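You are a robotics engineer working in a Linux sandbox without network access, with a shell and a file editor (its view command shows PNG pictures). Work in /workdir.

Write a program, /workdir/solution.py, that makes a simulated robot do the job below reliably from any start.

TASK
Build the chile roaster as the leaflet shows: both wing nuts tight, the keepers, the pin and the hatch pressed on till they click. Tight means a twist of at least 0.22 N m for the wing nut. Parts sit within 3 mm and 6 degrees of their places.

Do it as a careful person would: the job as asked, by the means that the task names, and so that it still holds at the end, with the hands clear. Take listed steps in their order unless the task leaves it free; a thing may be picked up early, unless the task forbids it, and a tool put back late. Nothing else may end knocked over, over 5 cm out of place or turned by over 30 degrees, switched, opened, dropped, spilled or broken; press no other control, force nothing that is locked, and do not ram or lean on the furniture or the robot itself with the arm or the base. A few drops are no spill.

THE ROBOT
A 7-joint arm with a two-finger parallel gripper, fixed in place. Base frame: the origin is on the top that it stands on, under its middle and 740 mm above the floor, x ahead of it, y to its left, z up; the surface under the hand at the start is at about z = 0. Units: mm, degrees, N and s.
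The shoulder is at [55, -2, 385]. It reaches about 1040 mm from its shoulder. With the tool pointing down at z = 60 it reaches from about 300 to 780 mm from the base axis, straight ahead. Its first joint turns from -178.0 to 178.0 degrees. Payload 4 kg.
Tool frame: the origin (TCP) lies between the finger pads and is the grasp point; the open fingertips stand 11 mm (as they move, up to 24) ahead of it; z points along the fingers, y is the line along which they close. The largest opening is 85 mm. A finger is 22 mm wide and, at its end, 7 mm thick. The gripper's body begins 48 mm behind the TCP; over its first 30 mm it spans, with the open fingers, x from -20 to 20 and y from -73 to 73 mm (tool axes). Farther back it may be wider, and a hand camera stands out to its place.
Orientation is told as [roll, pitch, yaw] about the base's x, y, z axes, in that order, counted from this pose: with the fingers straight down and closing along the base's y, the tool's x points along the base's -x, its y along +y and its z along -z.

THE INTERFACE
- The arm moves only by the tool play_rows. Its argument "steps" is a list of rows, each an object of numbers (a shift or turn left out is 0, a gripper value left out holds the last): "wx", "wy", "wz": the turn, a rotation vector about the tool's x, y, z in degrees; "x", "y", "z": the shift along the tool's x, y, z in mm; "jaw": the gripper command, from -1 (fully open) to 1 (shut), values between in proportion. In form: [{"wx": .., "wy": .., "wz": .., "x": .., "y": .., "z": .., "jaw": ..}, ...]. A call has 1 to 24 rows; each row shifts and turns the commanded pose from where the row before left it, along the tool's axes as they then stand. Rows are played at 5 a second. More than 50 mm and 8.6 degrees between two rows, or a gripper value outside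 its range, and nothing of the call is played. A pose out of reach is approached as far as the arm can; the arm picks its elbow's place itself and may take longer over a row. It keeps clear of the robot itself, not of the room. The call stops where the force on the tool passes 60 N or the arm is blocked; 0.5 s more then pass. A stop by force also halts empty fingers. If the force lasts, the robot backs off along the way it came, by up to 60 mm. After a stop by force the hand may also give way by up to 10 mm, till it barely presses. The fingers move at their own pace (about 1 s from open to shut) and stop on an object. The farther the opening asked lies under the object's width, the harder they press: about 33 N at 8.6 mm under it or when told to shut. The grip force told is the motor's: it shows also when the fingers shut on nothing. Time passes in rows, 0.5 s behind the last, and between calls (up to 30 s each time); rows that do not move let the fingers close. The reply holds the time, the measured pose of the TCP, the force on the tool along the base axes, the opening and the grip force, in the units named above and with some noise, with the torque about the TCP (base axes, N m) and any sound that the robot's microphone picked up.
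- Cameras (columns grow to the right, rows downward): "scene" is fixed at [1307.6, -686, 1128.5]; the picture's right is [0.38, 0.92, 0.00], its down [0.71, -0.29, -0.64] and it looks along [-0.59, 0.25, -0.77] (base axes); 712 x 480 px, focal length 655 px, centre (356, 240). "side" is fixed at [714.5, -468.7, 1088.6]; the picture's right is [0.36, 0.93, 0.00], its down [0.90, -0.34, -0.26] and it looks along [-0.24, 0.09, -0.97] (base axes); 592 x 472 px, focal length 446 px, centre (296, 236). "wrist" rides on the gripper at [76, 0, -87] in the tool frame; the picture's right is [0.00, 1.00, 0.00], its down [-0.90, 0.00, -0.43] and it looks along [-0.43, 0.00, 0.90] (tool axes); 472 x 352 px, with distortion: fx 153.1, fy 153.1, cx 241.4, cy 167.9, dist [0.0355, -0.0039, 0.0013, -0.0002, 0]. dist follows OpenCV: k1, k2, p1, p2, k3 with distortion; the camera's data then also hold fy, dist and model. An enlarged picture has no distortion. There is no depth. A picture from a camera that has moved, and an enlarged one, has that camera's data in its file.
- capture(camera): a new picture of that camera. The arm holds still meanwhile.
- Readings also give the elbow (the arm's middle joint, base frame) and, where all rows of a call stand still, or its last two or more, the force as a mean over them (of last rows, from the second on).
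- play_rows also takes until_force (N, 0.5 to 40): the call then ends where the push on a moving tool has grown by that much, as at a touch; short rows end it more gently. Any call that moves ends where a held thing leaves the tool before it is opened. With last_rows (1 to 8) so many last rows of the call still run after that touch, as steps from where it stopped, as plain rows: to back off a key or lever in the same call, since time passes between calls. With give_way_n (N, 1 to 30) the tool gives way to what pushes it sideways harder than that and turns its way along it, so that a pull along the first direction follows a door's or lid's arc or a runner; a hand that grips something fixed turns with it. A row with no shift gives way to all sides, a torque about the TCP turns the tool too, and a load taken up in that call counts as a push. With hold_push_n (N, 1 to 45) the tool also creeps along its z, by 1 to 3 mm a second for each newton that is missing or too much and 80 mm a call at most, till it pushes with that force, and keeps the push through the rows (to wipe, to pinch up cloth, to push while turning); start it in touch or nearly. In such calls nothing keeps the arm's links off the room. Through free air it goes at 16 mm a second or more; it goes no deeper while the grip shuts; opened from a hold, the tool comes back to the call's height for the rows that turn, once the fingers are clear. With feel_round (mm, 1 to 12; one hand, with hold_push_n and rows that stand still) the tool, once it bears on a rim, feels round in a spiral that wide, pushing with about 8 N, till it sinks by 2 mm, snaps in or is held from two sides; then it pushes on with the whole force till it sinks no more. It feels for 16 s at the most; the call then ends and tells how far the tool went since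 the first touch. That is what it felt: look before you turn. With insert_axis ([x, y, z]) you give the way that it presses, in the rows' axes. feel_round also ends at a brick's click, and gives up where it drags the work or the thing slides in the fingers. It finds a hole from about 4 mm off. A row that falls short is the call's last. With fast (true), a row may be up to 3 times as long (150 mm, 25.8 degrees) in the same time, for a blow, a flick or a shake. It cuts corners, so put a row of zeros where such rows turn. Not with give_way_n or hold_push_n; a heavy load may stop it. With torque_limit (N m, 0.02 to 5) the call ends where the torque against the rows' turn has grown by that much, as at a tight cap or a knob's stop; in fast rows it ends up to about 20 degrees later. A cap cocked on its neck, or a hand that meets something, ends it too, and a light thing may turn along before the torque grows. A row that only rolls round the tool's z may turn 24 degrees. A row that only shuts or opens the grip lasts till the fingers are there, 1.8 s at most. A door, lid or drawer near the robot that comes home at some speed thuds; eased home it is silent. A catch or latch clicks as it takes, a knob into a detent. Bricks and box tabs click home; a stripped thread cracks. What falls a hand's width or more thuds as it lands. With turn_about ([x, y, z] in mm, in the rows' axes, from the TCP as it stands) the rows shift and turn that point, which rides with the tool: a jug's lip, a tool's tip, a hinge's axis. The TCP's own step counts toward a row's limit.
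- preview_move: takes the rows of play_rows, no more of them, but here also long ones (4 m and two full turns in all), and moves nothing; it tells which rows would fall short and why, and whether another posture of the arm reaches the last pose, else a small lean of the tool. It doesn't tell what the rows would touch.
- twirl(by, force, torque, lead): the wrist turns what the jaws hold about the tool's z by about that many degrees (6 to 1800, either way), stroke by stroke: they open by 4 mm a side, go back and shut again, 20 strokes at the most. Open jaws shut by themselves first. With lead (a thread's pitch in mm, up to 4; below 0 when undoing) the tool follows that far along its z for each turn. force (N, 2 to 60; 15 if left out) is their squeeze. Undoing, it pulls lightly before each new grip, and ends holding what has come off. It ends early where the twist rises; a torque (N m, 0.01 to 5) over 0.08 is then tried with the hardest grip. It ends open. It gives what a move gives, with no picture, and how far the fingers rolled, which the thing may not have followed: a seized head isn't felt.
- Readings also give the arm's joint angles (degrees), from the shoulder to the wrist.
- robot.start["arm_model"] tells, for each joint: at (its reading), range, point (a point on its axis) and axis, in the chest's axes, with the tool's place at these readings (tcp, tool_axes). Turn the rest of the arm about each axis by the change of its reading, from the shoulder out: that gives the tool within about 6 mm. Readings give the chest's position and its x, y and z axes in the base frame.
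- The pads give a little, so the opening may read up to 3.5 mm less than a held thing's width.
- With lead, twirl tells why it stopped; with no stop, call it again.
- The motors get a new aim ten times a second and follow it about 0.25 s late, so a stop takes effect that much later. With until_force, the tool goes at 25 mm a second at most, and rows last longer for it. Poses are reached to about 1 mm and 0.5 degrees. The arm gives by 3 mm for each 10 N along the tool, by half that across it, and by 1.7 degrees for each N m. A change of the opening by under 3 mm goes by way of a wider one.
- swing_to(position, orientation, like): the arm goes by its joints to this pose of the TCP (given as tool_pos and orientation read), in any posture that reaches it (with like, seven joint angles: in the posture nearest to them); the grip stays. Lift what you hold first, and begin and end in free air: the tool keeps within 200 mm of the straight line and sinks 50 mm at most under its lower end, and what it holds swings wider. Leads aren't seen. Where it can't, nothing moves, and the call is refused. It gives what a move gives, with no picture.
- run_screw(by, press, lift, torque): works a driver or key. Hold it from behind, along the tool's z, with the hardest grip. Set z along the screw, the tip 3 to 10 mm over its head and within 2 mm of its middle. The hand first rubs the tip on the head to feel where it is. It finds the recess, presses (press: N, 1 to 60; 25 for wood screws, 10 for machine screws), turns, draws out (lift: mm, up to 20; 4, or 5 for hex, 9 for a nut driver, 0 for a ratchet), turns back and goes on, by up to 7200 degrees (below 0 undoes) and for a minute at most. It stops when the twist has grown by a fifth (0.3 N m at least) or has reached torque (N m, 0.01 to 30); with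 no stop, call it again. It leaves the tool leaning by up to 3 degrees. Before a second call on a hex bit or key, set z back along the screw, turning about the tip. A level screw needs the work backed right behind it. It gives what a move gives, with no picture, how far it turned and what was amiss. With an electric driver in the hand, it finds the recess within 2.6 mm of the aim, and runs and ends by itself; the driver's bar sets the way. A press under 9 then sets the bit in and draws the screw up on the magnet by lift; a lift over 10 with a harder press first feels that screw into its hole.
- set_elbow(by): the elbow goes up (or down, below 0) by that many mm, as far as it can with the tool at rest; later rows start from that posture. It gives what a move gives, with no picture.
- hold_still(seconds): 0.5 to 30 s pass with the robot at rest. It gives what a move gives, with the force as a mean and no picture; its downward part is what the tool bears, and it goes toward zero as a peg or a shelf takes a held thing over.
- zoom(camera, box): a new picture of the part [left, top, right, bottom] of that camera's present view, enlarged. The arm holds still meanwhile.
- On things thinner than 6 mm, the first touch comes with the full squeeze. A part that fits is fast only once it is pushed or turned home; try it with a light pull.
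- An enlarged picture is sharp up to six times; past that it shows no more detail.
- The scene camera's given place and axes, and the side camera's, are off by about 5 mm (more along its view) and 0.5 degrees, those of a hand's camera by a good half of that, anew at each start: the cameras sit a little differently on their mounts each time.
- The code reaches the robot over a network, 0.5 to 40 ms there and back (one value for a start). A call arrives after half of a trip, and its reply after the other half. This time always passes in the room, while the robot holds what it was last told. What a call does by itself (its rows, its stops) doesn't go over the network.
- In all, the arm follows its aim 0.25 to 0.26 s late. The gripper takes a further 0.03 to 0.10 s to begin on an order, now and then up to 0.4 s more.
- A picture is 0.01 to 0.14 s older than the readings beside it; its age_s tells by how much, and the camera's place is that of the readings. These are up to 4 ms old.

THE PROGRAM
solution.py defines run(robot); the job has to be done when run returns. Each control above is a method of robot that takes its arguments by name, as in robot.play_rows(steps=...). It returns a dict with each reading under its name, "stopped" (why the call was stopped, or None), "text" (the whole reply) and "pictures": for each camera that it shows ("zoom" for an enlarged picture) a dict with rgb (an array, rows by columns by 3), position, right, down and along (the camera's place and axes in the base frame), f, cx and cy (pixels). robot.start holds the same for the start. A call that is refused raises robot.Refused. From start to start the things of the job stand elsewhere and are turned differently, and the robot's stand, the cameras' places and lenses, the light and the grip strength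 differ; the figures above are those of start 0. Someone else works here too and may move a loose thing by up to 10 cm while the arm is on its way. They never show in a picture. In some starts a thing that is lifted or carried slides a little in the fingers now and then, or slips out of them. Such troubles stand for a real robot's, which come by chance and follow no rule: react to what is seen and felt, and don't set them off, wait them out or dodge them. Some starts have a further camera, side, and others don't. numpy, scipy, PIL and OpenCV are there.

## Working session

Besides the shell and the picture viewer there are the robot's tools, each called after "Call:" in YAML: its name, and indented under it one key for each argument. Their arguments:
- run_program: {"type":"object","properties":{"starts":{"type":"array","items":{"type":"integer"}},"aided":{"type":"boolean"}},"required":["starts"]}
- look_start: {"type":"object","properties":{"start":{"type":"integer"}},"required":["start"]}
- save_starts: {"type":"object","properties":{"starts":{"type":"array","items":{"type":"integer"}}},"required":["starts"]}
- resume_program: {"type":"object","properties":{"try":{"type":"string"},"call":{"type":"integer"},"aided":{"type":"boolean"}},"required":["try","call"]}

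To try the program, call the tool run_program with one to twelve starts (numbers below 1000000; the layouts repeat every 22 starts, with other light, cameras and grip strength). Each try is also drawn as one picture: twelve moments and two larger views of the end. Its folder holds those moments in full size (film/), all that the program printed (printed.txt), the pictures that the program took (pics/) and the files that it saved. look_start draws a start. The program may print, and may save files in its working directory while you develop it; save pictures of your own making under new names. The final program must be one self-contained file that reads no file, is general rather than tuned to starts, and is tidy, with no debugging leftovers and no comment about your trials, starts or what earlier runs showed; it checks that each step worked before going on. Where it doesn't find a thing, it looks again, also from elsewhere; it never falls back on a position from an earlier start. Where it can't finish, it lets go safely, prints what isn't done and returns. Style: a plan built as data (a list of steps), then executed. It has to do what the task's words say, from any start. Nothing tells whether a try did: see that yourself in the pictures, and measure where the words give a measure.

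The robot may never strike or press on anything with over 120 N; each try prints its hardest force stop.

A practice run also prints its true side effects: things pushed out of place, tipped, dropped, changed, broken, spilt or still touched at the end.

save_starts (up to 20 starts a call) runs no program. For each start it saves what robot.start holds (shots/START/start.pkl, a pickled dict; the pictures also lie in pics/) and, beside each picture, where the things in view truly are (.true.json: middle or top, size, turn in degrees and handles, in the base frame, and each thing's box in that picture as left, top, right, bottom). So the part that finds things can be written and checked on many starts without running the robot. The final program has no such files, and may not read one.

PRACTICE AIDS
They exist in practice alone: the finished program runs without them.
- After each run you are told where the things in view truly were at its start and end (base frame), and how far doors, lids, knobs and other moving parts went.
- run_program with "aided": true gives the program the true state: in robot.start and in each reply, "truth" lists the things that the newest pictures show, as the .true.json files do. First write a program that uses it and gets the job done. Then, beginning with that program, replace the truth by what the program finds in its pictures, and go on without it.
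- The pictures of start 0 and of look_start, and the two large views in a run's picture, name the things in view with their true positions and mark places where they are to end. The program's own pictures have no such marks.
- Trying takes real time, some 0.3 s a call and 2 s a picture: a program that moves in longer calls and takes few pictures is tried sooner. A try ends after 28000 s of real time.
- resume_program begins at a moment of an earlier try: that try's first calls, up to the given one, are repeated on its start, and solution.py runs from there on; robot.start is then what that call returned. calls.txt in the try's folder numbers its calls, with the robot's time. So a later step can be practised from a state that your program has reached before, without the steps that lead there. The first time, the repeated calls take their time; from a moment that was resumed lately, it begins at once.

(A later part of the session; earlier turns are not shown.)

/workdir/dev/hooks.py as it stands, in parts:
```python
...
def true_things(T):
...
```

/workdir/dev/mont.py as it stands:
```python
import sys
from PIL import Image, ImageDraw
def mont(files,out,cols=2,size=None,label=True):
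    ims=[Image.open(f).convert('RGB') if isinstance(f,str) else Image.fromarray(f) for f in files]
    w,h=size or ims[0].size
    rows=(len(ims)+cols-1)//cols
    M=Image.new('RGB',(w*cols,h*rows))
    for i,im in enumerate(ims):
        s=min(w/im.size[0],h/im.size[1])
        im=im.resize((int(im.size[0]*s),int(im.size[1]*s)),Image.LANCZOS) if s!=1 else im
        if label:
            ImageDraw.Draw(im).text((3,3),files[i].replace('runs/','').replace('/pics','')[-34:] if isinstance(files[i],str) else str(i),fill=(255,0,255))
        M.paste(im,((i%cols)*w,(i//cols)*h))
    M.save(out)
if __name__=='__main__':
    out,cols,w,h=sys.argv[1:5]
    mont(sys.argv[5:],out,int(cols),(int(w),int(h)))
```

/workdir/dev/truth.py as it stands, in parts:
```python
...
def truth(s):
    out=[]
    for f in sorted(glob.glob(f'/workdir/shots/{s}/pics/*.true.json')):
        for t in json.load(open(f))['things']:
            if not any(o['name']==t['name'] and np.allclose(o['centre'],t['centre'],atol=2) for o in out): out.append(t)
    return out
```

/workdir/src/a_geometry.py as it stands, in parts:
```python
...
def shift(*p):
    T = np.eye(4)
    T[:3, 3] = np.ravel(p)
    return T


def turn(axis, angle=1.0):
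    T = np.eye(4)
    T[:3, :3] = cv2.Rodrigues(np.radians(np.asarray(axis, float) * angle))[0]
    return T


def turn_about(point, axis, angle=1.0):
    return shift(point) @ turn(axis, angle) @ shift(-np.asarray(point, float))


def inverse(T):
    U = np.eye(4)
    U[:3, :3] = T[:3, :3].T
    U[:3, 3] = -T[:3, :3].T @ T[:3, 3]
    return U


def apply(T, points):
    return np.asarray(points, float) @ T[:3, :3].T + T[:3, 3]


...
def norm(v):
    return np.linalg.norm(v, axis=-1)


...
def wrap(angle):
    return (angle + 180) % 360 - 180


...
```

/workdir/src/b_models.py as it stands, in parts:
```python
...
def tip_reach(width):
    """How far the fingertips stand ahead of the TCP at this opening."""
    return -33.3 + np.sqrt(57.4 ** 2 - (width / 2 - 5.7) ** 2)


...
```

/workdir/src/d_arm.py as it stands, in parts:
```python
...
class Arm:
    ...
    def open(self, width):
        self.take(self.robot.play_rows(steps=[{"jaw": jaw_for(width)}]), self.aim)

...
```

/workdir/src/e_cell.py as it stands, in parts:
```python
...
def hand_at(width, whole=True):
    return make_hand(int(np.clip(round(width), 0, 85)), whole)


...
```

```bash
cd /workdir; cat src/h_skills.py src/i_nut.py; cat dev/core.py dev/hooks.py dev/truth.py dev/viz.py dev/t_wing.py dev/t_wing2.py; cat solution.py
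```

```text
# ----------------------------------------------------------------------------
# Skills.
# ----------------------------------------------------------------------------


class Fitter:
    def __init__(self, robot):
        self.cell = Cell(robot)
        self.arm, self.eyes = self.cell.arm, Eyes(self.cell)
        self.grip = None

    def carry_on(self):
        self.cell.held.pose = self.arm.pose @ self.cell.in_hand

    def pick(self, thing, start, grip):
        cell, arm, eyes = self.cell, self.arm, self.eyes
        arm.open(grip.width + grip.spare)
        cell.travel(thing.pose @ grip.pose @ shift(0, 0, -STAND_OFF))
        body = eyes.refit(thing, [eyes.zoom("wrist", thing.corners)])
        if body.support < 0.5:
            raise Setback(f"the {thing.kind} isn't where it was")
        thing.pose = body.pose
        tool = thing.pose @ grip.pose
        arm.move(tool @ shift(0, 0, -grip.spare - 12))
        arm.move(tool, 5, rest=1, until_force=6)
        arm.shut()
        note("gripped", arm.width, grip.width, (inverse(tool) @ arm.pose)[:3, 3], arm.force)
        cell.held, self.grip = thing, grip
        cell.in_hand = shift(0, -(inverse(arm.pose) @ tool)[1, 3], 0) @ inverse(arm.pose) @ thing.pose
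        arm.move(shift(-start.way * (start.stroke + 15)) @ arm.aim, 10, rest=3)
        note("lifted", arm.width, arm.force, arm.torque)

    def check_hold(self, beside=None):
        cell, eyes, thing = self.cell, self.eyes, self.cell.held
        self.carry_on()
        views = eyes.close_ups(thing)
        body = eyes.refit(thing, views, IN_FINGERS, self.arm.pose[:3, :3], 6)
        cell.in_hand = inverse(self.arm.pose) @ body.pose
        self.carry_on()

    def fetch(self, thing, goals):
        start = Station(thing.pose)
        grip, station = find_route(self.cell, thing, start, [], goals)
        note("route", thing.kind, "lean", angle_between((thing.pose @ grip.pose)[:3, 2], -Z), angle_between((station.pose @ grip.pose)[:3, 2], -Z), grip.width, grip.spare)
        self.pick(thing, start, grip)
        return station

    def tool_for(self, station, short=0.0):
        return shift(-station.way * short) @ station.pose @ inverse(self.cell.in_hand)

    def offset(self, station):
        """How far the held thing is short of the station, and beside the way there."""
        self.carry_on()
        miss = self.cell.held.pose[:3, 3] - station.pose[:3, 3]
        return -miss @ station.way, miss - station.way * (miss @ station.way)

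    def bring(self, station):
        self.cell.travel(self.tool_for(station, station.stroke + 12))
        self.check_hold()
        self.arm.move(self.tool_for(station, station.stroke + 5), 5, rest=1)
        note("over", self.offset(station))
        aside = self.offset(station)[1]
        self.arm.move(shift(station.way * 3 - 0.7 * aside) @ self.arm.aim, 5, rest=1)
        note("over", self.offset(station))

    def lower(self, station, force=4, past=2):
        self.arm.line(shift(station.way * (self.offset(station)[0] + past)) @ self.arm.aim, 2.5, until_force=force)
        note("lowered", self.offset(station), self.arm.force, self.arm.stopped)
        return self.offset(station)[0]

    def let_go(self):
        self.carry_on()
        self.arm.open(self.grip.width + self.grip.spare)
        self.cell.held = None
        self.arm.move(self.arm.pose @ shift(0, 0, -STAND_OFF), 15, rest=2)


# ----------------------------------------------------------------------------
# Wing nuts. The upright leaves no room to twirl the hand, so the nut goes down
# by short strokes, each with the hold that suits the way its wings stand.
# ----------------------------------------------------------------------------

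PITCH, THREAD = 1.0, 6.0
SNUG, TIGHT = 0.13, 0.32     # N m
HUB_LAG = 23.0               # the wings trail a hold on the hub by this angle
LIFT = 21.0


@dataclass(eq=False)
class Hold:
    """pose: the tool in the nut's frame. gain: how far shutting the fingers turns the nut."""
    pose: np.ndarray
    opening: float
    cost: float
    gain: float = 0.0
    strong: bool = True

    def at(self, angle):
        """The tool over the seat. The weak hold on one wing leans out as it nears the upright."""
        lean = 0 if self.strong else np.clip(abs(angle) - 52, 0, 42)
        return turn(Z, angle) @ turn_about((14, 0, 17.5), Y, lean) @ self.pose


def make_holds():
    holds = []
    for side in (0, 180):
        def tips(lag, out, up, lean, width, tilt=0):
            pose = turn(Z, -lag) @ shift(out, 0, up) @ turn_about(4 * Z, X, tilt) @ turn(Y, lean)
            return pose @ turn(Z, side) @ DOWN @ shift(0, 0, -tip_reach(width))

        holds.append(Hold(tips(0, 19.8, 11, 0, 3), 13, 0, strong=False))
        for (lean, out, up), tilt in itertools.product(((0, 6.5, 3), (8, 6.5, 3.7), (15, 6, 4.8), (22, 5, 6), (30, 3, 7.4)), (0, -7, 7)):
            holds.append(Hold(tips(18, out, up + abs(tilt) / 10, lean, 14, tilt), 24, lean / 2 + abs(tilt)))
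        for lean, (lag, opening) in itertools.product((0, 8, 15, 22), ((86, 43), (77, 43), (66, 42), (54, 39), (40, 33))):
            gain = (lag - HUB_LAG) * (lag < 80)
            holds.append(Hold(tips(lag, 0, 4.5 + lean / 10, lean, 14), opening, lean / 2 + max(0, lag - 66), gain))
    return holds


HOLDS = make_holds()


class NutJob:
    """Runs down and tightens one nut. place is its seat in the base's frame."""

    def __init__(self, fitter, nut, place):
        self.cell, self.arm, self.eyes = fitter.cell, fitter.arm, fitter.eyes
        self.nut, self.place = nut, place
        self.roll_at = functools.cache(self.roll_at)

    @property
    def seat(self):
        return self.cell.one("base").pose @ self.place

    def angle(self, pose):
        """How far this pose is turned about the stud."""
        pose = inverse(self.seat) @ pose
        return np.degrees(np.arctan2(-pose[0, 1], pose[1, 1]))

    def look(self):
        """Finds the build and the way the wings stand."""
        eyes, nut = self.eyes, self.nut
        eyes.come_to_see(nut)
        views = [eyes.zoom("wrist", apply(self.seat, box((-30, 22), (-36, 36), (0, 25))), 0)]
        eyes.refit_build(views, nut)
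        height, angle, bodies = (inverse(self.seat) @ nut.pose)[2, 3], self.angle(nut.pose), []
        for extra in range(0, 180, 15):
            bodies.append(Body(nut.shape, self.seat @ shift(0, 0, height) @ turn(Z, angle + extra), (0.1, 0.1, 10, 0.4, 0.4, 0.5)))
            fit(bodies[-1:], views, eyes.scenery(nut), reach=3)
            if bodies[-1].support > 0.85:
                break
        body = max(bodies, key=lambda body: body.support)
        trace("nut", [body], views, [nut.pose])
        if body.support < 0.6:
            raise Setback("the nut isn't seen on its stud")
        nut.pose = self.seat @ shift(0, 0, height) @ turn(Z, self.angle(body.pose))

    def roll_at(self, hold, angle):
        """The hand's roll with this hold on the nut at this angle; None if there is no room."""
        tool = self.seat @ hold.at(angle)
        opened = hand_at(hold.opening)
        if self.cell.can_reach(tool) and self.cell.can_reach(shift(0, 0, LIFT + 6) @ tool):
            if self.cell.room([(opened, tool), (opened, shift(0, 0, LIFT) @ tool)], 1.5, [self.nut]) >= 1.5:
                return roll(posture(tool))
        return None

    def best_stroke(self, holds):
        """The hold that turns the nut farthest, with the angles where its stroke starts and ends."""
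        options = []
        for hold, start in itertools.product(holds, wrap(self.angle(self.nut.pose) + np.array([0, 180]))):
            end = first = 4 * int(np.ceil(start / 4 - 0.35))
            if self.roll_at(hold, first) is None:
                continue
            while self.roll_at(hold, end - 4) is not None and abs(self.roll_at(hold, end - 4) - self.roll_at(hold, end)) < 60:
                end -= 4
            if start - end > 5:
                detour = abs(self.roll_at(hold, first) - roll(self.arm.joints)) / 12
                options.append((start - end + hold.gain - hold.cost - detour, hold, start, end))
        if not options:
            raise Setback("there is no room to turn the nut")
        return max(options, key=lambda option: option[0])[1:]

    def twist(self):
        return (self.arm.torque + np.cross(self.arm.pose[:3, 3] - self.seat[:3, 3], self.arm.force) / 1000)[2]

    def stroke(self, hold, start, end):
        """Turns the nut until it is tight or the stroke ends; returns the twists felt once it was snug."""
        arm, nut = self.arm, self.nut
        level = self.seat @ shift(0, 0, max(0, (inverse(self.seat) @ nut.pose)[2, 3]))

        def arc(first, last, stride, up=0.0):
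            return thinned([shift(0, 0, up) @ level @ hold.at(a) for a in np.linspace(first, last, 90)], stride)

        if abs(arm.width - hold.opening) > 3:
            arm.open(hold.opening)
        self.cell.travel(shift(0, 0, LIFT) @ level @ hold.at(start), rest=1)
        angle, twists = start, []
        if arm.line(level @ hold.at(start), 5, until_force=6):
            widths = [*np.arange(hold.opening - 5, 6, -5), 0, 0]
            shutting = [level @ hold.at(start - 0.2 * i) for i in range(1, len(widths) + 1)]
            arm.follow(shutting + arc(start - 0.2 * len(widths), end, 8.2), widths=widths, torque_limit=SNUG)
            angle = start + wrap(self.angle(arm.pose) - self.angle(level @ hold.at(start)))
            note("stroke", HOLDS.index(hold), start, end, "to", angle, "w", arm.width, arm.force, "q3", arm.joints[2], arm.stopped and arm.stopped[:50])
            if "torque" in (arm.stopped or ""):
                twists = [SNUG]
            while twists and hold.strong and arm.width > 11 and angle - 3 >= end and not self.is_tight(twists):
                angle -= 3
                arm.follow([level @ hold.at(angle)], rest=2)
                twists.append(self.twist())
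                note("  ", angle, twists[-1], arm.width, arm.force)
            turned = start - angle + hold.gain * np.clip((36 - arm.width) / 21, 0, 1) ** 0.5
            nut.pose = level @ shift(0, 0, -turned / 360 * PITCH) @ turn(Z, start - turned)
            self.total += turned
            arm.open(min(hold.opening, arm.width + 10))
        else:
            note("landed", arm.force)
        square = start - ((self.angle(level @ hold.at(start)) + 90) % 180 - 90)
        back = np.clip(square if hold.strong else 0, angle, start)
        arm.follow(arc(angle, angle, 8, LIFT / 2) + arc(angle, angle, 8, LIFT) * 2 + arc(angle, back, 16, LIFT), fast=True)
        return twists

    @staticmethod
    def is_tight(twists):
        return len(twists) > 3 and np.mean(twists[-3:]) >= TIGHT

    def run(self):
        snug, seen, self.total = False, False, 0
        for count in range(70):
            if snug or not seen:
                self.look()
                note("nut at", self.angle(self.nut.pose), (inverse(self.seat) @ self.nut.pose)[2, 3], "total", self.total)
            hold, start, end = self.best_stroke([hold for hold in HOLDS if hold.strong or not snug])
            twists = self.stroke(hold, start, end)
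            if self.is_tight(twists):
                return
            snug, seen = bool(twists) and np.mean(twists[-3:]) >= SNUG, not hold.strong
        raise Setback("the nut doesn't get tight")
import os; os.environ['OMP_NUM_THREADS']='1'; os.environ['OPENBLAS_NUM_THREADS']='1'
import glob,pickle,sys,time
sys.path.insert(0,'/workdir/dev')
for _f in sorted(glob.glob('/workdir/src/*.py')): exec(compile(open(_f).read(),_f,'exec'))
exec(open('/workdir/dev/viz.py').read())
np.set_printoptions(precision=1,suppress=True,linewidth=170)
exec(open('/workdir/dev/hooks.py').read())
import json,re
_N=[0]; _F=[None]
def note(*a):
    f=_F[0]; t=f.arm.reply['time'] if f else 0
    def r(x):
        if isinstance(x,(float,np.floating)): return f'{x:.2f}'.rstrip('0').rstrip('.')
        if isinstance(x,np.ndarray): return '['+' '.join(r(float(v)) for v in x.ravel())+']'
        if isinstance(x,(tuple,list)): return '('+' '.join(r(v) for v in x)+')'
        return str(x)[:110]
    print(f'{t:.0f}',*[r(x) for x in a],flush=True)
def trace(tag,bodies,views,before):
    _N[0]+=1
    if _F[0] is None: return
    for b,p in zip(bodies,before):
        note(f'fit{_N[0]}',tag,'d',b.axes.T@(apply(b.pose,b.shape.middle)-apply(p,b.shape.middle)),'r',b.axes.T@rotvec(b.pose@inverse(p)),'sup',b.support,b.samples)
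    ims=[overlay(v,[p for b in bodies for p in b.parts]) for v in views]
    if ims: mont(ims,f'fit{_N[0]:03d}.jpg',len(ims),(472,352),False)
KIND={'roaster base':'base','roaster upright':'upright','flame spreader':'spreader','mesh drum':'drum','crank':'crank','wing nut':'nut','axle keeper':'keeper','drum hatch':'hatch','linch pin':'pin','crank holder':'holder','chile roaster leaflet':'leaflet'}
def true_things(T):
    out=[]
    for t in T:
        k=KIND[t['name']]; c=np.array(t['centre'],float); R=turn(Z,t['yaw']); sh=SHAPES[k]
        if k=='leaflet': P=placed(R,(c[0],c[1],0))@shift(0,-96,0)
        elif k=='pin' and t['tilt']>170: P=placed(R@turn(X,180),(c[0],c[1],37.2))
        elif k=='pin' and t['tilt']>20: P=shift(c)@R@turn(X,t['tilt'])@shift(0,0,-18.6)
        elif k=='crank' and t['tilt']>20: P=shift(c)@R@turn(X,t['tilt'])@shift(-sh.middle)
        elif k=='crank': P=shift(c)@R@shift(-sh.middle)
        else: P=placed(R,(c[0],c[1],0))@shift(-sh.middle[0],0,-sh.low[2] if k!='base' else 0)
        out.append(Thing(k,P))
    return out
def seed(f,robot):
    """things from the saved truth of the layout whose base is nearest"""
    from truth import truth
    tp=np.array(robot.start['tool_pos'])
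    s=min(range(20),key=lambda s:norm(np.array(pickle.load(open(f'/workdir/shots/{s}/start.pkl','rb'))['tool_pos'])-tp))
    T=truth(s)
    if not any('leaflet' in t['name'] for t in T): T+= [LEAF[s]] if s in LEAF else []
    f.cell.things+=true_things(T); f.layout=s
    b=f.cell.one('base'); b.fitted=True
    if f.cell.every('leaflet') and f.cell.one('leaflet').pose[:3,0]@b.pose[:3,0]<0: b.pose=b.pose@turn(Z,180)
    note('layout',s,sorted(t.kind for t in f.cell.things))
LEAF={}
def save(f,tag):
    robot=f.cell.robot; f.cell.robot=f.arm.robot=None
    import types
    pickle.dump(dict(things=[(t.kind,t.pose,t.fitted) for t in f.cell.things],held=f.cell.things.index(f.cell.held) if f.cell.held else None,in_hand=f.cell.in_hand,
        grip=None if f.grip is None else vars(f.grip),fix={k:c.fix for k,c in f.eyes.cameras.items()},mount=f.eyes.mount,start=f.first,aim=f.arm.aim,tag=tag,layout=f.layout,
        pos=f.arm.reply['tool_pos'],extra=getattr(f,'extra',None)),open(f"ck_{f.arm.reply['time']:.1f}.pkl",'wb'))
    f.cell.robot=f.arm.robot=robot; note('CHECKPOINT',tag,f.arm.reply['time'])
def begin(robot):
    st=robot.start
    if st['time']==0:
        f=Fitter(robot); _F[0]=f; f.first=st; f.tag=None; return f
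    c=[pickle.load(open(p,'rb')) for p in sorted(glob.glob(f"/workdir/runs/*/ck_*.pkl")) if abs(float(p.split('ck_')[1][:-4])-st['time'])<8]
    d=min(c[::-1],key=lambda d:round(norm(np.array(d['pos'])-st['tool_pos'])))
    robot.start=d['start']; f=Fitter(robot); _F[0]=f; f.first=d['start']; f.arm.take(st,d['aim'])
    f.cell.things=[Thing(*t) for t in d['things']]; f.cell.held=None if d['held'] is None else f.cell.things[d['held']]; f.cell.in_hand=d['in_hand']
    f.grip=d['grip'] and Grip(**d['grip']); f.layout=d['layout']; f.tag=d['tag']; f.extra=d['extra']
    for k,x in d['fix'].items(): f.eyes.cameras[k].fix=x
    note('RESUMED',d['tag']); return f
import json,glob,pickle,numpy as np
def truth(s):
    out=[]
    for f in sorted(glob.glob(f'/workdir/shots/{s}/pics/*.true.json')):
        for t in json.load(open(f))['things']:
            if not any(o['name']==t['name'] and np.allclose(o['centre'],t['centre'],atol=2) for o in out): out.append(t)
    return out
import sys; sys.path.insert(0,'/workdir/dev')
from mont import mont
def overlay(view,items,scale=1,others=(),crop=None):
    im=cv2.resize(view.rgb,None,fx=scale,fy=scale,interpolation=cv2.INTER_CUBIC)
    allp=[]
    for k,(shape,pose) in enumerate(items):
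        P,D,rim=view.outline(shape,pose,[o for j,o in enumerate(items) if j!=k]+list(others),most=3000)
        if not len(P): continue
        px=(view.project(apply(pose,P))[0]+.5)*scale-.5; allp.append(px)
        for u,r in zip(px,rim): cv2.circle(im,tuple(np.round(u*16).astype(int)),12,(0,255,0) if r else (0,255,255),-1,cv2.LINE_AA,4)
    return im
exec(open('/workdir/dev/core.py').read())
from truth import truth
class R0: pass
def mkcell(s):
    r=R0(); r.start=pickle.load(open(f'/workdir/shots/{s}/start.pkl','rb')); c=Cell(r); c.things+=true_things(truth(s)); return c
def wing_grip(lean,side):
    # inner corner of fingertip at (r,z)
    r,z=(8.8,8) if lean<5 else (8.6,9) if lean<15 else (8,11.5) if lean<25 else (6,14.5) if lean<35 else (5,17)
    return shift(r,0,z)@turn(Y,lean)@shift(11,0,0)@turn(Z,side)@DOWN@shift(0,0,-tip_reach(4))
if __name__=='__main__':
  up=SHAPES['upright']
  for lean in (0,10,20,30,40):
    for side in (0,180):
      for w in (4,12):
        print(lean,side,w,''.join('#' if min(gap(hand_at(w),shift(0,0,5+dz)@turn(Z,a)@wing_grip(lean,side),up,np.eye(4),3) for dz in (0,6))>=2 else '.' for a in range(-120,121,5)))
  for s in range(20):
    c=mkcell(s); b=c.one('base')
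    for e in (0,180):
        seat=b.pose@turn(Z,e)@shift(126,0,19); d=(seat[:3,3]-SHOULDER)*(1,1,0)
        print(s,e,round(norm(d)),'az',round(np.degrees(np.arctan2(d[1],d[0]))),'dir',round(wrap(np.degrees(np.arctan2(seat[1,0],seat[0,0])-np.arctan2(d[1],d[0])))),end=' | ')
    print()
exec(open('/workdir/dev/t_wing.py').read().split("if __name__")[0])
class F: pass
for s in range(20):
    c=mkcell(s); b=c.one('base'); f=F(); f.cell=c; f.arm=c.arm; f.eyes=None
    for u,e in zip(c.every('upright'),(0,180)): u.pose=b.pose@turn(Z,e)@shift(126,0,14)
    for e in (0,180):
        t0=time.time(); nut=c.one('nut'); J=NutJob(f,nut,turn(Z,e)@shift(126,0,19)); a=0; out=[]; c.arm.joints[6]=0
        for k in range(4):
            nut.pose=J.seat@turn(Z,a)
            try: h,st,en=J.best_stroke([h for h in HOLDS if h.opening!=24])
            except Setback: out.append('STUCK'); break
            c.arm.joints=posture(J.seat@h.at(en)); a=en-h.gain; i=HOLDS.index(h)
            out.append(f"{'w' if not h.strong else 'h' if h.opening==24 else 'c'}{i}:{st:.0f}>{a:.0f}")
        nut.pose=J.seat@turn(Z,-6)
        for a in (-6,-16):
          nut.pose=J.seat@turn(Z,a)
          try: h,st,en=J.best_stroke([h for h in HOLDS if h.strong]); out.append(f'| {HOLDS.index(h)%36} to {en}')
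          except Setback: out.append('| NONE')
        print(s,e,f'{time.time()-t0:.1f}s',*out)
exec(open('/workdir/dev/core.py').read())
def run(robot):
    f=begin(robot); cell,arm,eyes=f.cell,f.arm,f.eyes
    base=cell.one('base'); base.fitted=True
    for u in cell.every('upright'): u.fitted=True
    nut=cell.every('nut')[0]; place=turn(Z,180)@shift(STUD_X,0,FOOT_TOP); arm.aim=arm.pose
    st=f.fetch(nut,[Station(base.pose@place@shift(0,0,6)@turn(Z,12+s),stroke=10) for s in (0,180)])
    f.bring(st)
    if f.lower(st,3)>2:
        arm.press(st.way,9,feel_round=3); note('felt',f.offset(st),arm.force); print(arm.reply['text'][:400],arm.stopped)
    f.let_go(); nut.fitted=True
    save(f,'nut2 on')
    J=NutJob(f,nut,place); J.run(); J.look(); note('tight',J.total,J.angle(nut.pose))
    save(f,'nuts')
```

View /workdir/start0/pics/000_scene.png

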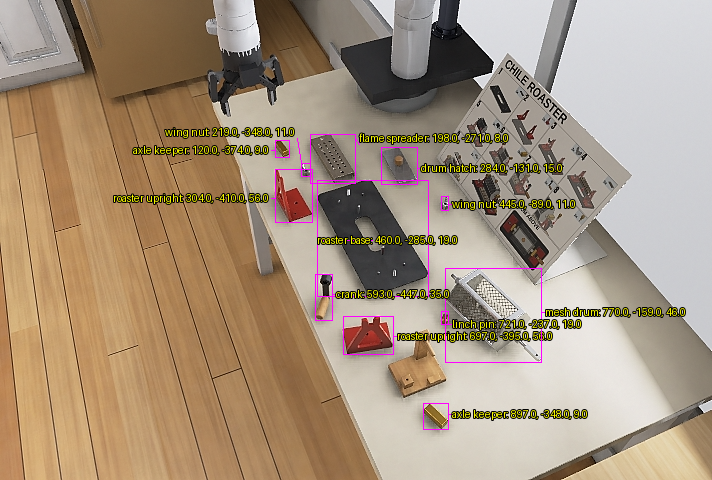

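```bash
cd /workdir; ls pics | head -50; ls runs; cat dev/leaf.py; cat dev/data0.py
```

```text
leaf.png
leaf2.png
m.png
002_start0
003_start0
004_start10
004_start13
004_start16
004_start4
004_start5
004_start7
005_start0
006_start0
006_start1
007_start0
007_start10
008_start1
008_start9
009_start1
009_start9
010_start1
010_start8
011_start1
012_start8
013_start1
013_start8
014_start1
015_start1
016_start1
017_start1
018_start1
019_start1
020_start1
021_start1
022_start1
023_start1
024_start1
025_start1
026_start1
027_start1
028_start1
exec(open('/workdir/dev/core.py').read())
from truth import truth
for s in (1,7,9,2):
    d=pickle.load(open(f'shots/{s}/start.pkl','rb')); T=true_things(truth(s))
    V=[View(d['pictures'][k],Camera(k,(1,)*6)) for k in('scene','side')]
    l=[t for t in T if t.kind=='leaflet'][0]; b=Body(l.shape,l.pose,(.01,.01,5,20,20,.01)); fit([b],V,reach=20); print(s,(inverse(l.pose)@b.pose)[:3,3],b.support)
import pickle
S0=pickle.load(open('/workdir/runs/006_start0/shots.pkl','rb')); S1=pickle.load(open('/workdir/runs/006_start1/shots.pkl','rb'))
```

View /workdir/pics/leaf.png

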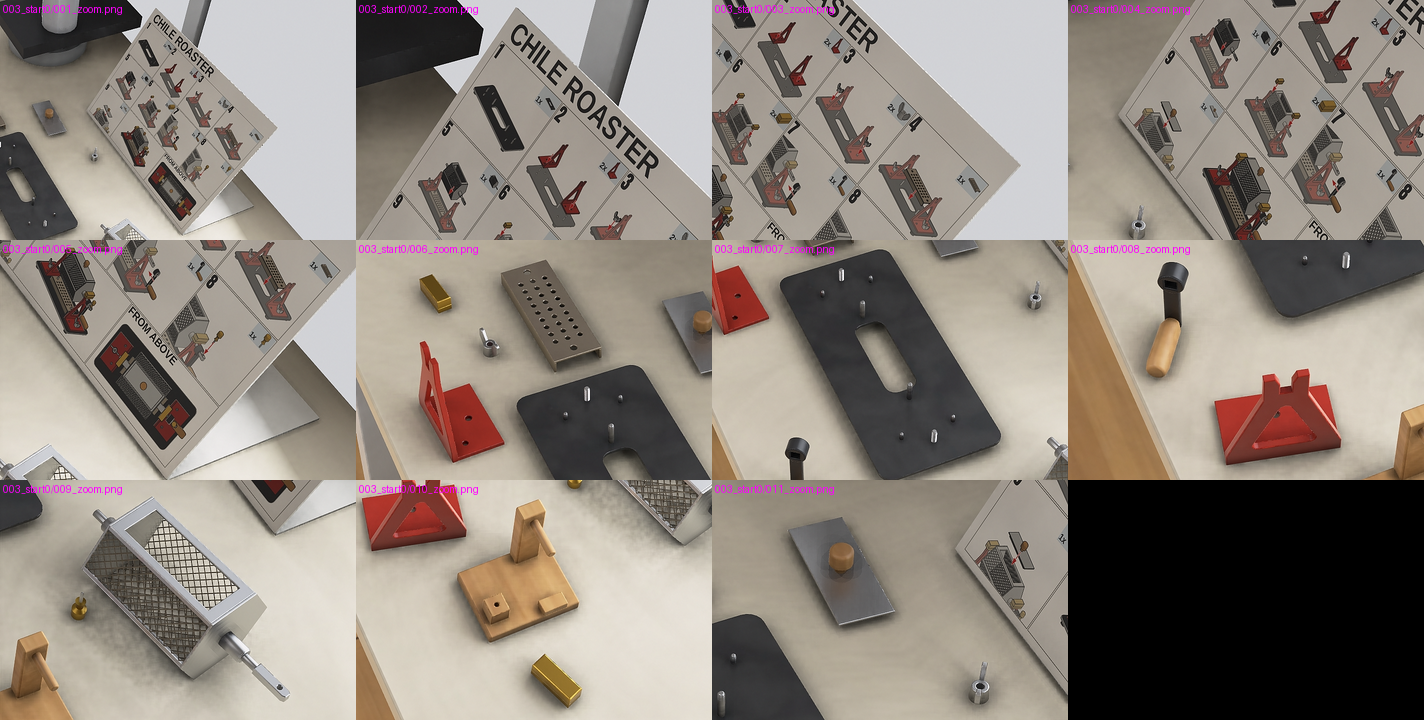

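View /workdir/pics/leaf2.png

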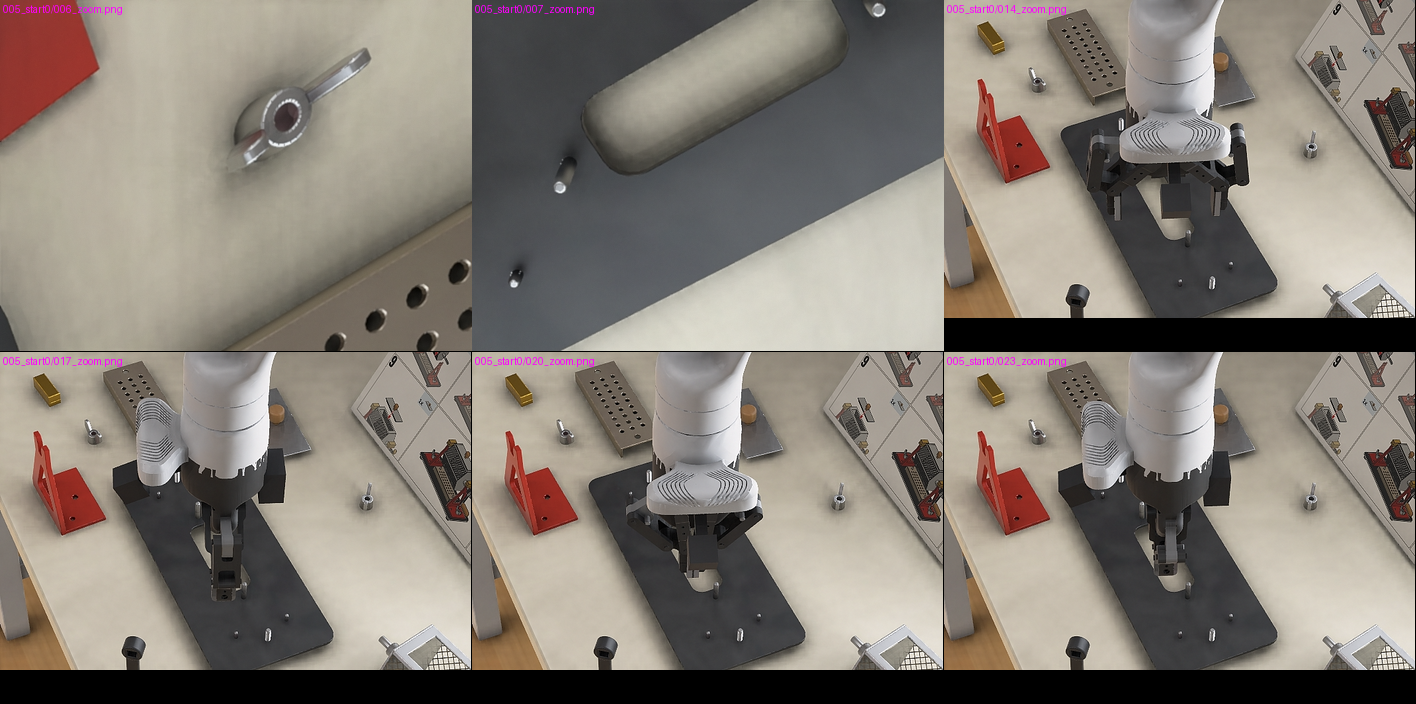

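```bash
cd /workdir; cat > dev/t_wing3.py <<'E'
exec(open('/workdir/dev/core.py').read())
up=SHAPES['upright']
def tips(out,upz,lean,tilt,side,width=14):
    return shift(out,0,upz)@turn_about(4*Z,X,tilt)@turn(Y,lean)@turn(Z,side)@DOWN@shift(0,0,-tip_reach(width))
for out in (6.5,8):
  for lean,tilt in ((0,0),(0,5),(0,-5),(4,0),(4,4),(4,-4),(8,0),(8,7),(8,-7),(12,7),(15,0),(15,10)):
    r=[]
    for side in (0,180):
      for w in (14,18,24):
        th=0
        while th>-100 and min(gap(hand_at(w),shift(0,0,5+dz)@turn(Z,th-2)@tips(out,3+lean/10,lean,tilt,side),up,np.eye(4),3) for dz in ((0,) if w<20 else (0,21)))>=1.2: th-=2
        r.append(th)
    print(out,lean,tilt,r)
E
python dev/t_wing3.py; grep -n "stroke\|  -\|nut at" runs/028_start1/printed.txt | tail -40
```

```text
6.5 0 0 [-34, -34, -34, -34, -34, -34]
6.5 0 5 [-34, -34, -34, -34, -34, -34]
6.5 0 -5 [-38, -38, -36, -38, -38, -36]
6.5 4 0 [-42, -40, -40, -42, -40, -40]
6.5 4 4 [-40, -38, -38, -40, -38, -38]
6.5 4 -4 [-44, -44, -40, -44, -44, -40]
6.5 8 0 [-46, -46, -44, -46, -46, -44]
6.5 8 7 [0, 0, 0, 0, 0, 0]
6.5 8 -7 [0, 0, 0, 0, 0, 0]
6.5 12 7 [0, 0, 0, 0, 0, 0]
6.5 15 0 [-56, -54, -52, -56, -54, -52]
6.5 15 10 [0, 0, 0, 0, 0, 0]
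8 0 0 [-38, -36, -36, -38, -36, -36]
8 0 5 [-36, -36, -36, -36, -36, -36]
8 0 -5 [-40, -40, -38, -40, -40, -38]
8 4 0 [-44, -42, -42, -44, -42, -42]
8 4 4 [-42, -40, -40, -42, -40, -40]
8 4 -4 [-46, -46, -42, -46, -46, -42]
8 8 0 [-48, -48, -46, -48, -48, -46]
8 8 7 [0, 0, 0, 0, 0, 0]
8 8 -7 [0, 0, 0, 0, 0, 0]
8 12 7 [0, 0, 0, 0, 0, 0]
8 15 0 [-58, -56, -54, -58, -56, -54]
8 15 10 [0, 0, 0, 0, 0, 0]
97:444 nut at -10.41 3.86 total 1447.52
98:451 stroke 23 -10.41 -68 to -67.91 w 4.3 [-1.6 -1.8 0.3] q3 10.7 None
99:459 stroke 26 -67.91 -92 to -91.75 w 4.1 [-0.1 0.1 -0.6] q3 -6.9 None
100:476 stroke 38 88.25 20 to 19.74 w 14 [-0.8 0.6 2.6] q3 6.8 None
103:479 nut at -14.67 3.36 total 1628.37
104:486 stroke 23 -14.67 -68 to -68.16 w 4.2 [-0.8 1.9 2.7] q3 10.7 None
105:493 stroke 26 -68.16 -92 to -92.07 w 3.6 [0.3 -0.5 0.4] q3 -6.8 None
106:509 stroke 38 87.93 20 to 19.89 w 13.5 [-0.9 -0.6 -0.8] q3 6.7 None
109:513 nut at -12.88 2.87 total 1804.81
110:519 stroke 23 -12.88 -68 to -68.12 w 4 [-2 -1.8 -0.8] q3 10.4 None
111:527 stroke 26 -68.12 -92 to -91.9 w 3.9 [-0.9 -1.4 0.2] q3 -7.2 None
112:540 stroke 38 88.1 20 to 87.16 w 14 [-1 -0.3 -0.1] q3 -0.7 stopped in row 6: the held thing left the tool; th
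137:569 nut at -11.02 2.37 total 1981.77
138:576 stroke 23 -11.02 -68 to -67.58 w 3.9 [-0.7 -2.1 -1.4] q3 10.1 None
139:584 stroke 26 -67.58 -92 to -91.42 w 3.9 [-0.5 -1.2 -0.1] q3 -7.4 None
140:600 stroke 38 88.58 20 to 34.91 w 13.9 [-1.1 -0.2 -0.6] q3 4.9 stopped in row 17: the torque grew by the amount a
147:608 nut at -7.78 1.88 total 2158.85
148:614 stroke 29 -7.78 -44 to -8.94 w 5.8 [2.8 0.5 3.7] q3 3.2 stopped in row 8: the torque grew by the amount as
149:615    -11.94 0.08 6.4 [3.73 1.1 7.73]
150:616    -14.94 0.16 6.6 [3.19 1.7 8.56]
151:617    -17.94 0.14 7.3 [5.8 2.16 7.55]
152:618    -20.94 0.17 7.7 [5.64 3.14 6.8]
153:619    -23.94 0.18 7.9 [4.48 2.06 8.02]
154:620    -26.94 0.17 8.6 [4.87 1.78 7.73]
155:622    -29.94 0.15 8.6 [6 2.87 7.4]
156:623    -32.94 0.18 8.6 [6.27 3.24 6.93]
157:624    -35.94 0.18 9 [6.13 3.45 7.71]
158:625    -38.94 0.17 9 [5.92 3.01 7.28]
159:626    -41.94 0.13 9.8 [5.74 2.96 7.44]
160:634 stroke 24 -41.94 -76 to -42 w 7.5 [0.7 0.7 1.5] q3 2.9 stopped in row 4: the torque grew by the amount as
163:637 nut at -12.43 1.79 total 2193.07
164:643 stroke 29 -12.43 -44 to -16.57 w 14 [-0.7 -0.7 -0.8] q3 2.1 stopped in row 8: the torque grew by the amount as
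165:644    -19.57 0.09 14 [1.98 1.21 0.45]
166:645    -22.57 0.27 14.6 [2.52 1.38 0.08]
167:646    -25.57 0.28 14.6 [0.8 1.72 0.34]
168:648    -28.57 0.28 14.7 [2.01 0.91 0.17]
169:649    -31.57 0.25 15.7 [0.44 -0.24 0.11]
170:650    -34.57 0.35 16 [2.25 1.37 0.21]
171:651    -37.57 0.36 16.2 [2.63 1.25 0.18]
172:652    -40.57 0.41 16.7 [3.21 -0.01 -0.18]
```

```bash
cd /workdir; for r in 022 023 024; do echo == $r; tail -32 runs/${r}_start1/printed.txt | cut -c1-150; done; cat dev/x_nut.py
```

```text
== 022
Traceback (most recent call last):
  File "solution.py", line 3, in run
    f=begin(robot); cell,arm,eyes=f.cell,f.arm,f.eyes
  File "<string>", line 55, in begin
ValueError: min() iterable argument is empty
== 023
540 -17.75 -17.45 5.7 [2.85 1.24 0.45] 0.16 0.2 [1.68 -0.18 0.51]
542 -20.25 -20.05 6.2 [3.69 1.73 0.64] 0.14 0.2 [1.47 -0.29 0.45]
543 -22.75 -22.35 6.2 [3.84 2.09 0.7] 0.1 0.17 [1.8 -0.03 0.38]
544 -25.25 -25.05 6.4 [4.36 1.65 0.99] 0.16 0.23 [2.29 0.36 0.25]
546 -27.75 -27.35 6.8 [4.95 0.77 1.5] 0.11 0.17 [1.77 0.18 0.28]
547 -30.25 -29.75 6.8 [3.71 2.39 1.26] 0.15 0.23 [2.19 0.31 0.31]
548 -32.75 -32.35 6.8 [4.55 1.04 0.9] 0.11 0.18 [1.94 -0.9 0.11]
550 -35.25 -35.05 7 [5.29 1.08 1.24] 0.08 0.16 [2.47 -0.56 0.18]
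551 -37.75 -37.45 7 [4.99 -0 1.01] 0.14 0.21 [1.67 -1.32 -0.05]
552 -40.25 -39.95 7 [4.79 1.1 0.64] 0.12 0.21 [2.17 -1.33 0.11]
554 -42.75 -42.15 7.7 [4.87 1.46 0.92] 0.16 0.25 [2.62 -1.17 0.14]
555 -45.25 -44.85 7.1 [5.48 0.7 0.71] 0.07 0.17 [2.36 -1.64 0.08]
556 -47.75 -47.75 0 [3.46 -1.48 0.34] 0 0.04 [-0.31 -1.69 0.45]
558 -50.25 -50.35 0 [1.05 -2.15 -0.26] 0.02 0.01 [0.72 -0.72 0.38]
559 -52.75 -52.55 0 [2.17 -1.65 0.7] -0.02 -0.01 [1.04 -0.5 0.34]
560 -55.25 -55.25 0 [2.2 -2.45 -0] 0.02 0.03 [0.63 -0.55 0.41]
time: 560.3
tool_pos: [345.8, 271.0, 51.4]
orientation: [0.0, -0.1, 134.6]
ft_force: [-2.9, 2.3, 0.5]
mean force: [-2.59, 2.04, 0.0]
wrist_torque: [0.05, 0.08, 0.02]
width: 0.0
finger_force: 16.3
joint angles: [65.7, 52.3, 32.2, 118.0, -62.0, 28.6, -31.2]
elbow: [203.5, 304.2, 637.9]
joints allow a turn about the tool's z of: [150.0, -330.0]
chest position: [-0.1, -0.0, 384.7]
chest axes: [[1.0, 0.0, 0.0], [0.0, 1.0, 0.0], [0.0, 0.0, 1.0]]
563 fit2 nut d [1.07 0.94 -1.18] r [-1.14 -1.01 -0.73] sup 0.56 250
563 nut [-0.77 0.25 -1.18] -175.97
563 CHECKPOINT tight 562.7
== 024
532 1.51 1.45 4.3 [3.68 4.04 24.47] 0.09 0.13 [0.33 0.47 -0.22] None
534 -0.99 -0.95 4.3 [3.69 4.21 24.18] 0.1 0.14 [0.2 0.5 -0.3] None
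535 -3.49 -3.35 4.3 [3.35 3.64 24.59] 0.07 0.11 [0.25 0.49 -0.4] None
536 -5.99 -5.95 4.5 [4.27 3.63 24.93] 0.14 0.18 [0.41 0.76 -0.32] None
538 -8.49 -8.45 4.5 [3.81 4.56 24.83] 0.17 0.22 [0.33 0.81 -0.3] None
539 -10.99 -10.85 4.5 [3.76 3.9 24.3] 0.18 0.22 [0.28 0.89 -0.28] None
540 -13.49 -13.25 4.5 [4.14 4.53 24.99] 0.13 0.18 [0.31 0.84 -0.32] None
542 -15.99 -15.65 4.5 [3.49 3.82 24.96] 0.25 0.3 [0.42 0.62 -0.3] None
543 -18.49 -17.95 4.5 [4.05 4.13 25] 0.18 0.23 [0.46 0.82 -0.28] None
544 -20.99 -20.45 4.5 [4.58 4.63 25.07] 0.26 0.32 [0.39 1.1 -0.42] None
546 -23.49 -23.15 5 [4.41 4.17 24.82] 0.22 0.27 [0.42 1.25 -0.4] None
547 -25.99 -25.86 5 [4.22 4.88 24.59] 0.2 0.26 [0.52 1.52 -0.38] None
548 -28.49 -28.35 5.2 [5.47 5.4 25.19] 0.26 0.33 [0.68 1.87 -0.3] None
550 -30.99 -30.55 5.5 [5.87 5.37 25.33] 0.24 0.31 [0.91 2.22 -0.33] None
551 -33.49 -33.05 5.5 [6.78 6.87 25.14] 0.24 0.33 [1.17 2.65 -0.23] None
552 -35.99 -35.75 6 [5.65 7.42 25.37] 0.19 0.28 [1.36 3.13 -0.22] None
554 -38.49 -38.25 6.6 [5.73 6.83 25.06] 0.25 0.33 [1.8 3.57 -0.22] None
time: 553.7
tool_pos: [350.3, 257.5, 54.9]
orientation: [0.0, 0.2, 151.6]
ft_force: [-4.1, -7.1, 22.7]
mean force: [-4.48, -7.71, 25.06]
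wrist_torque: [-0.09, -0.19, 0.25]
width: 6.6
finger_force: 24.2
joint angles: [60.7, 50.2, 27.1, 119.1, -56.8, 24.5, -16.6]
elbow: [226.3, 281.2, 653.1]
joints allow a turn about the tool's z of: [170.0, -310.0]
chest position: [-0.2, -0.1, 384.7]
chest axes: [[1.0, 0.0, 0.0003], [0.0, 1.0, 0.0002], [-0.0003, -0.0002, 1.0]]
557 fit2 nut d [0.28 0.45 -0.14] r [-1.08 4.87 153.94] sup 0.94 216
557 nut [0.31 0.32 -0.06] -21.97
def make_turning_grips():
    family=[]
    for side in (0,180):
        roll=turn(Z,side)@DOWN
        for lean,corner in ((0,(8.8,0,8)),(10,(8.6,0,9)),(20,(8,0,11.5)),(30,(6,0,14.5)),(40,(5,0,17))):
            family.append(Grip(shift(corner)@turn(Y,lean)@shift(11,0,0)@roll@shift(0,0,-tip_reach(3.2)),3.2,10,lean/4,False))
        for lean,twist in itertools.product((0,10,20),(90,72)):
            family.append(Grip(turn(Z,-twist)@shift(0,0,16)@turn(Y,lean)@roll@shift(0,0,6-tip_reach(35.6)),35.6,9,lean/4+(90-twist)/3,False))
    return family
TURNING=make_turning_grips()
def stroke_planner(cell,nut,seat):
    @functools.cache
    def roll_at(grip,angle):
        tool=seat@turn(Z,angle)@grip.pose
        q=posture(tool)
        if q is None or posture(shift(0,0,25)@tool) is None: return None
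        shapes=[(hand_at(grip.width+grip.spare),shift(0,0,h)@tool) for h in (0,22)]+[(hand_at(grip.width),tool)]
        return q[6] if cell.room(shapes,1.8,[nut])>=1.8 and cell.arm_is_free(q) else None
    def best(angle,roll):
        options=[]
        for grip,start in itertools.product(TURNING,(wrap(angle),wrap(angle+180))):
            first=end=int(np.ceil(start/4-.25))*4
            if roll_at(grip,first) is None: continue
            while roll_at(grip,end-4) is not None and abs(roll_at(grip,end-4)-roll_at(grip,end))<20: end-=4
            if start-end>3: options.append((start-end-grip.cost-abs(roll_at(grip,first)-roll)/12,grip,start,end))
        return max(options,key=lambda o:o[0])[1:] if options else None
    return best
```

```bash
cd /workdir; cat > /tmp/a.py <<'E'
exec(open('/workdir/dev/core.py').read())
from truth import truth
print(truth(4)[0].keys())
for s in range(20):
    T=truth(s); o=[]
    H=[t for t in T if t['name']=='crank holder']
    for t in T:
        if t['name'] in('crank','linch pin'):
            rel=''
            if H:
                h=true_things(H)[0]; r=apply(inverse(h.pose),t['centre'])
                if norm(r[:2])<70: rel=f"REL {r} dyaw {wrap(t['yaw']-H[0]['yaw']):.0f}"
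            o.append(f"{t['name']} z{t['centre'][2]} tilt{t['tilt']} size{t['size']} {rel}")
    print(s,len(T),'holder' if H else '-',*o)
E
python /tmp/a.py
```

```text
dict_keys(['name', 'centre', 'size', 'yaw', 'tilt', 'foot_top_z', 'box'])
0 12 - crank z35.0 tilt1 size[66.0, 22.0, 71.0]  linch pin z19.0 tilt180 size[14.0, 14.0, 37.0] 
1 14 holder crank z35.0 tilt1 size[66.0, 22.0, 71.0]  linch pin z19.0 tilt0 size[14.0, 14.0, 37.0] 
2 13 - crank z35.0 tilt1 size[66.0, 22.0, 71.0]  linch pin z19.0 tilt180 size[14.0, 14.0, 37.0] 
3 13 holder crank z35.0 tilt1 size[66.0, 22.0, 71.0]  linch pin z19.0 tilt0 size[14.0, 14.0, 37.0] 
4 13 - crank z16.0 tilt100 size[66.0, 22.0, 71.0]  linch pin z19.0 tilt0 size[14.0, 14.0, 37.0] 
5 14 holder crank z35.0 tilt1 size[66.0, 22.0, 71.0]  linch pin z7.0 tilt92 size[14.0, 14.0, 37.0] 
6 13 - crank z35.0 tilt1 size[66.0, 22.0, 71.0]  linch pin z19.0 tilt0 size[14.0, 14.0, 37.0] 
7 13 - crank z10.0 tilt87 size[66.0, 22.0, 71.0]  linch pin z19.0 tilt0 size[14.0, 14.0, 37.0] 
8 13 - crank z35.0 tilt1 size[66.0, 22.0, 71.0]  linch pin z19.0 tilt0 size[14.0, 14.0, 37.0] 
9 14 holder crank z35.0 tilt1 size[66.0, 22.0, 71.0]  linch pin z19.0 tilt0 size[14.0, 14.0, 37.0] 
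10 13 holder crank z35.0 tilt1 size[66.0, 22.0, 71.0]  linch pin z19.0 tilt0 size[14.0, 14.0, 37.0] REL [-56.  23.  19.] dyaw -5
11 13 - crank z10.0 tilt87 size[66.0, 22.0, 71.0]  linch pin z19.0 tilt0 size[14.0, 14.0, 37.0] 
12 13 holder crank z35.0 tilt1 size[66.0, 22.0, 71.0]  linch pin z19.0 tilt0 size[14.0, 14.0, 37.0] 
13 13 holder crank z23.0 tilt90 size[66.0, 22.0, 71.0]  linch pin z19.0 tilt0 size[14.0, 14.0, 37.0] 
14 14 holder crank z35.0 tilt1 size[66.0, 22.0, 71.0]  linch pin z19.0 tilt0 size[14.0, 14.0, 37.0] 
15 13 - crank z35.0 tilt1 size[66.0, 22.0, 71.0]  linch pin z7.0 tilt92 size[14.0, 14.0, 37.0] 
16 14 holder crank z19.0 tilt94 size[66.0, 22.0, 71.0] REL [-29.1  14.3  19. ] dyaw 81 linch pin z19.0 tilt0 size[14.0, 14.0, 37.0] 
17 13 holder crank z10.0 tilt87 size[66.0, 22.0, 71.0]  linch pin z19.0 tilt0 size[14.0, 14.0, 37.0] 
18 13 - crank z35.0 tilt1 size[66.0, 22.0, 71.0]  linch pin z19.0 tilt0 size[14.0, 14.0, 37.0] 
19 13 holder crank z35.0 tilt1 size[66.0, 22.0, 71.0]  linch pin z7.0 tilt92 size[14.0, 14.0, 37.0] 
```

```bash
cd /workdir; ls runs/004_start4/pics runs/004_start16/pics runs/004_start13/pics runs/004_start7/pics | grep -v json | tr '\n' ' '; python dev/mont.py pics/m.png 4 356 240 runs/004_start4/pics/*zoom.png runs/004_start16/pics/*zoom.png runs/004_start13/pics/*zoom.png runs/004_start7/pics/*zoom.png
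```

```text
runs/004_start13/pics: 000_scene.png 000_side.png 000_wrist.png 001_zoom.png 002_zoom.png  runs/004_start16/pics: 000_scene.png 000_side.png 000_wrist.png 001_zoom.png 002_zoom.png  runs/004_start4/pics: 000_scene.png 000_side.png 000_wrist.png 001_zoom.png 002_zoom.png  runs/004_start7/pics: 000_scene.png 000_side.png 000_wrist.png 001_zoom.png 002_zoom.png 
```

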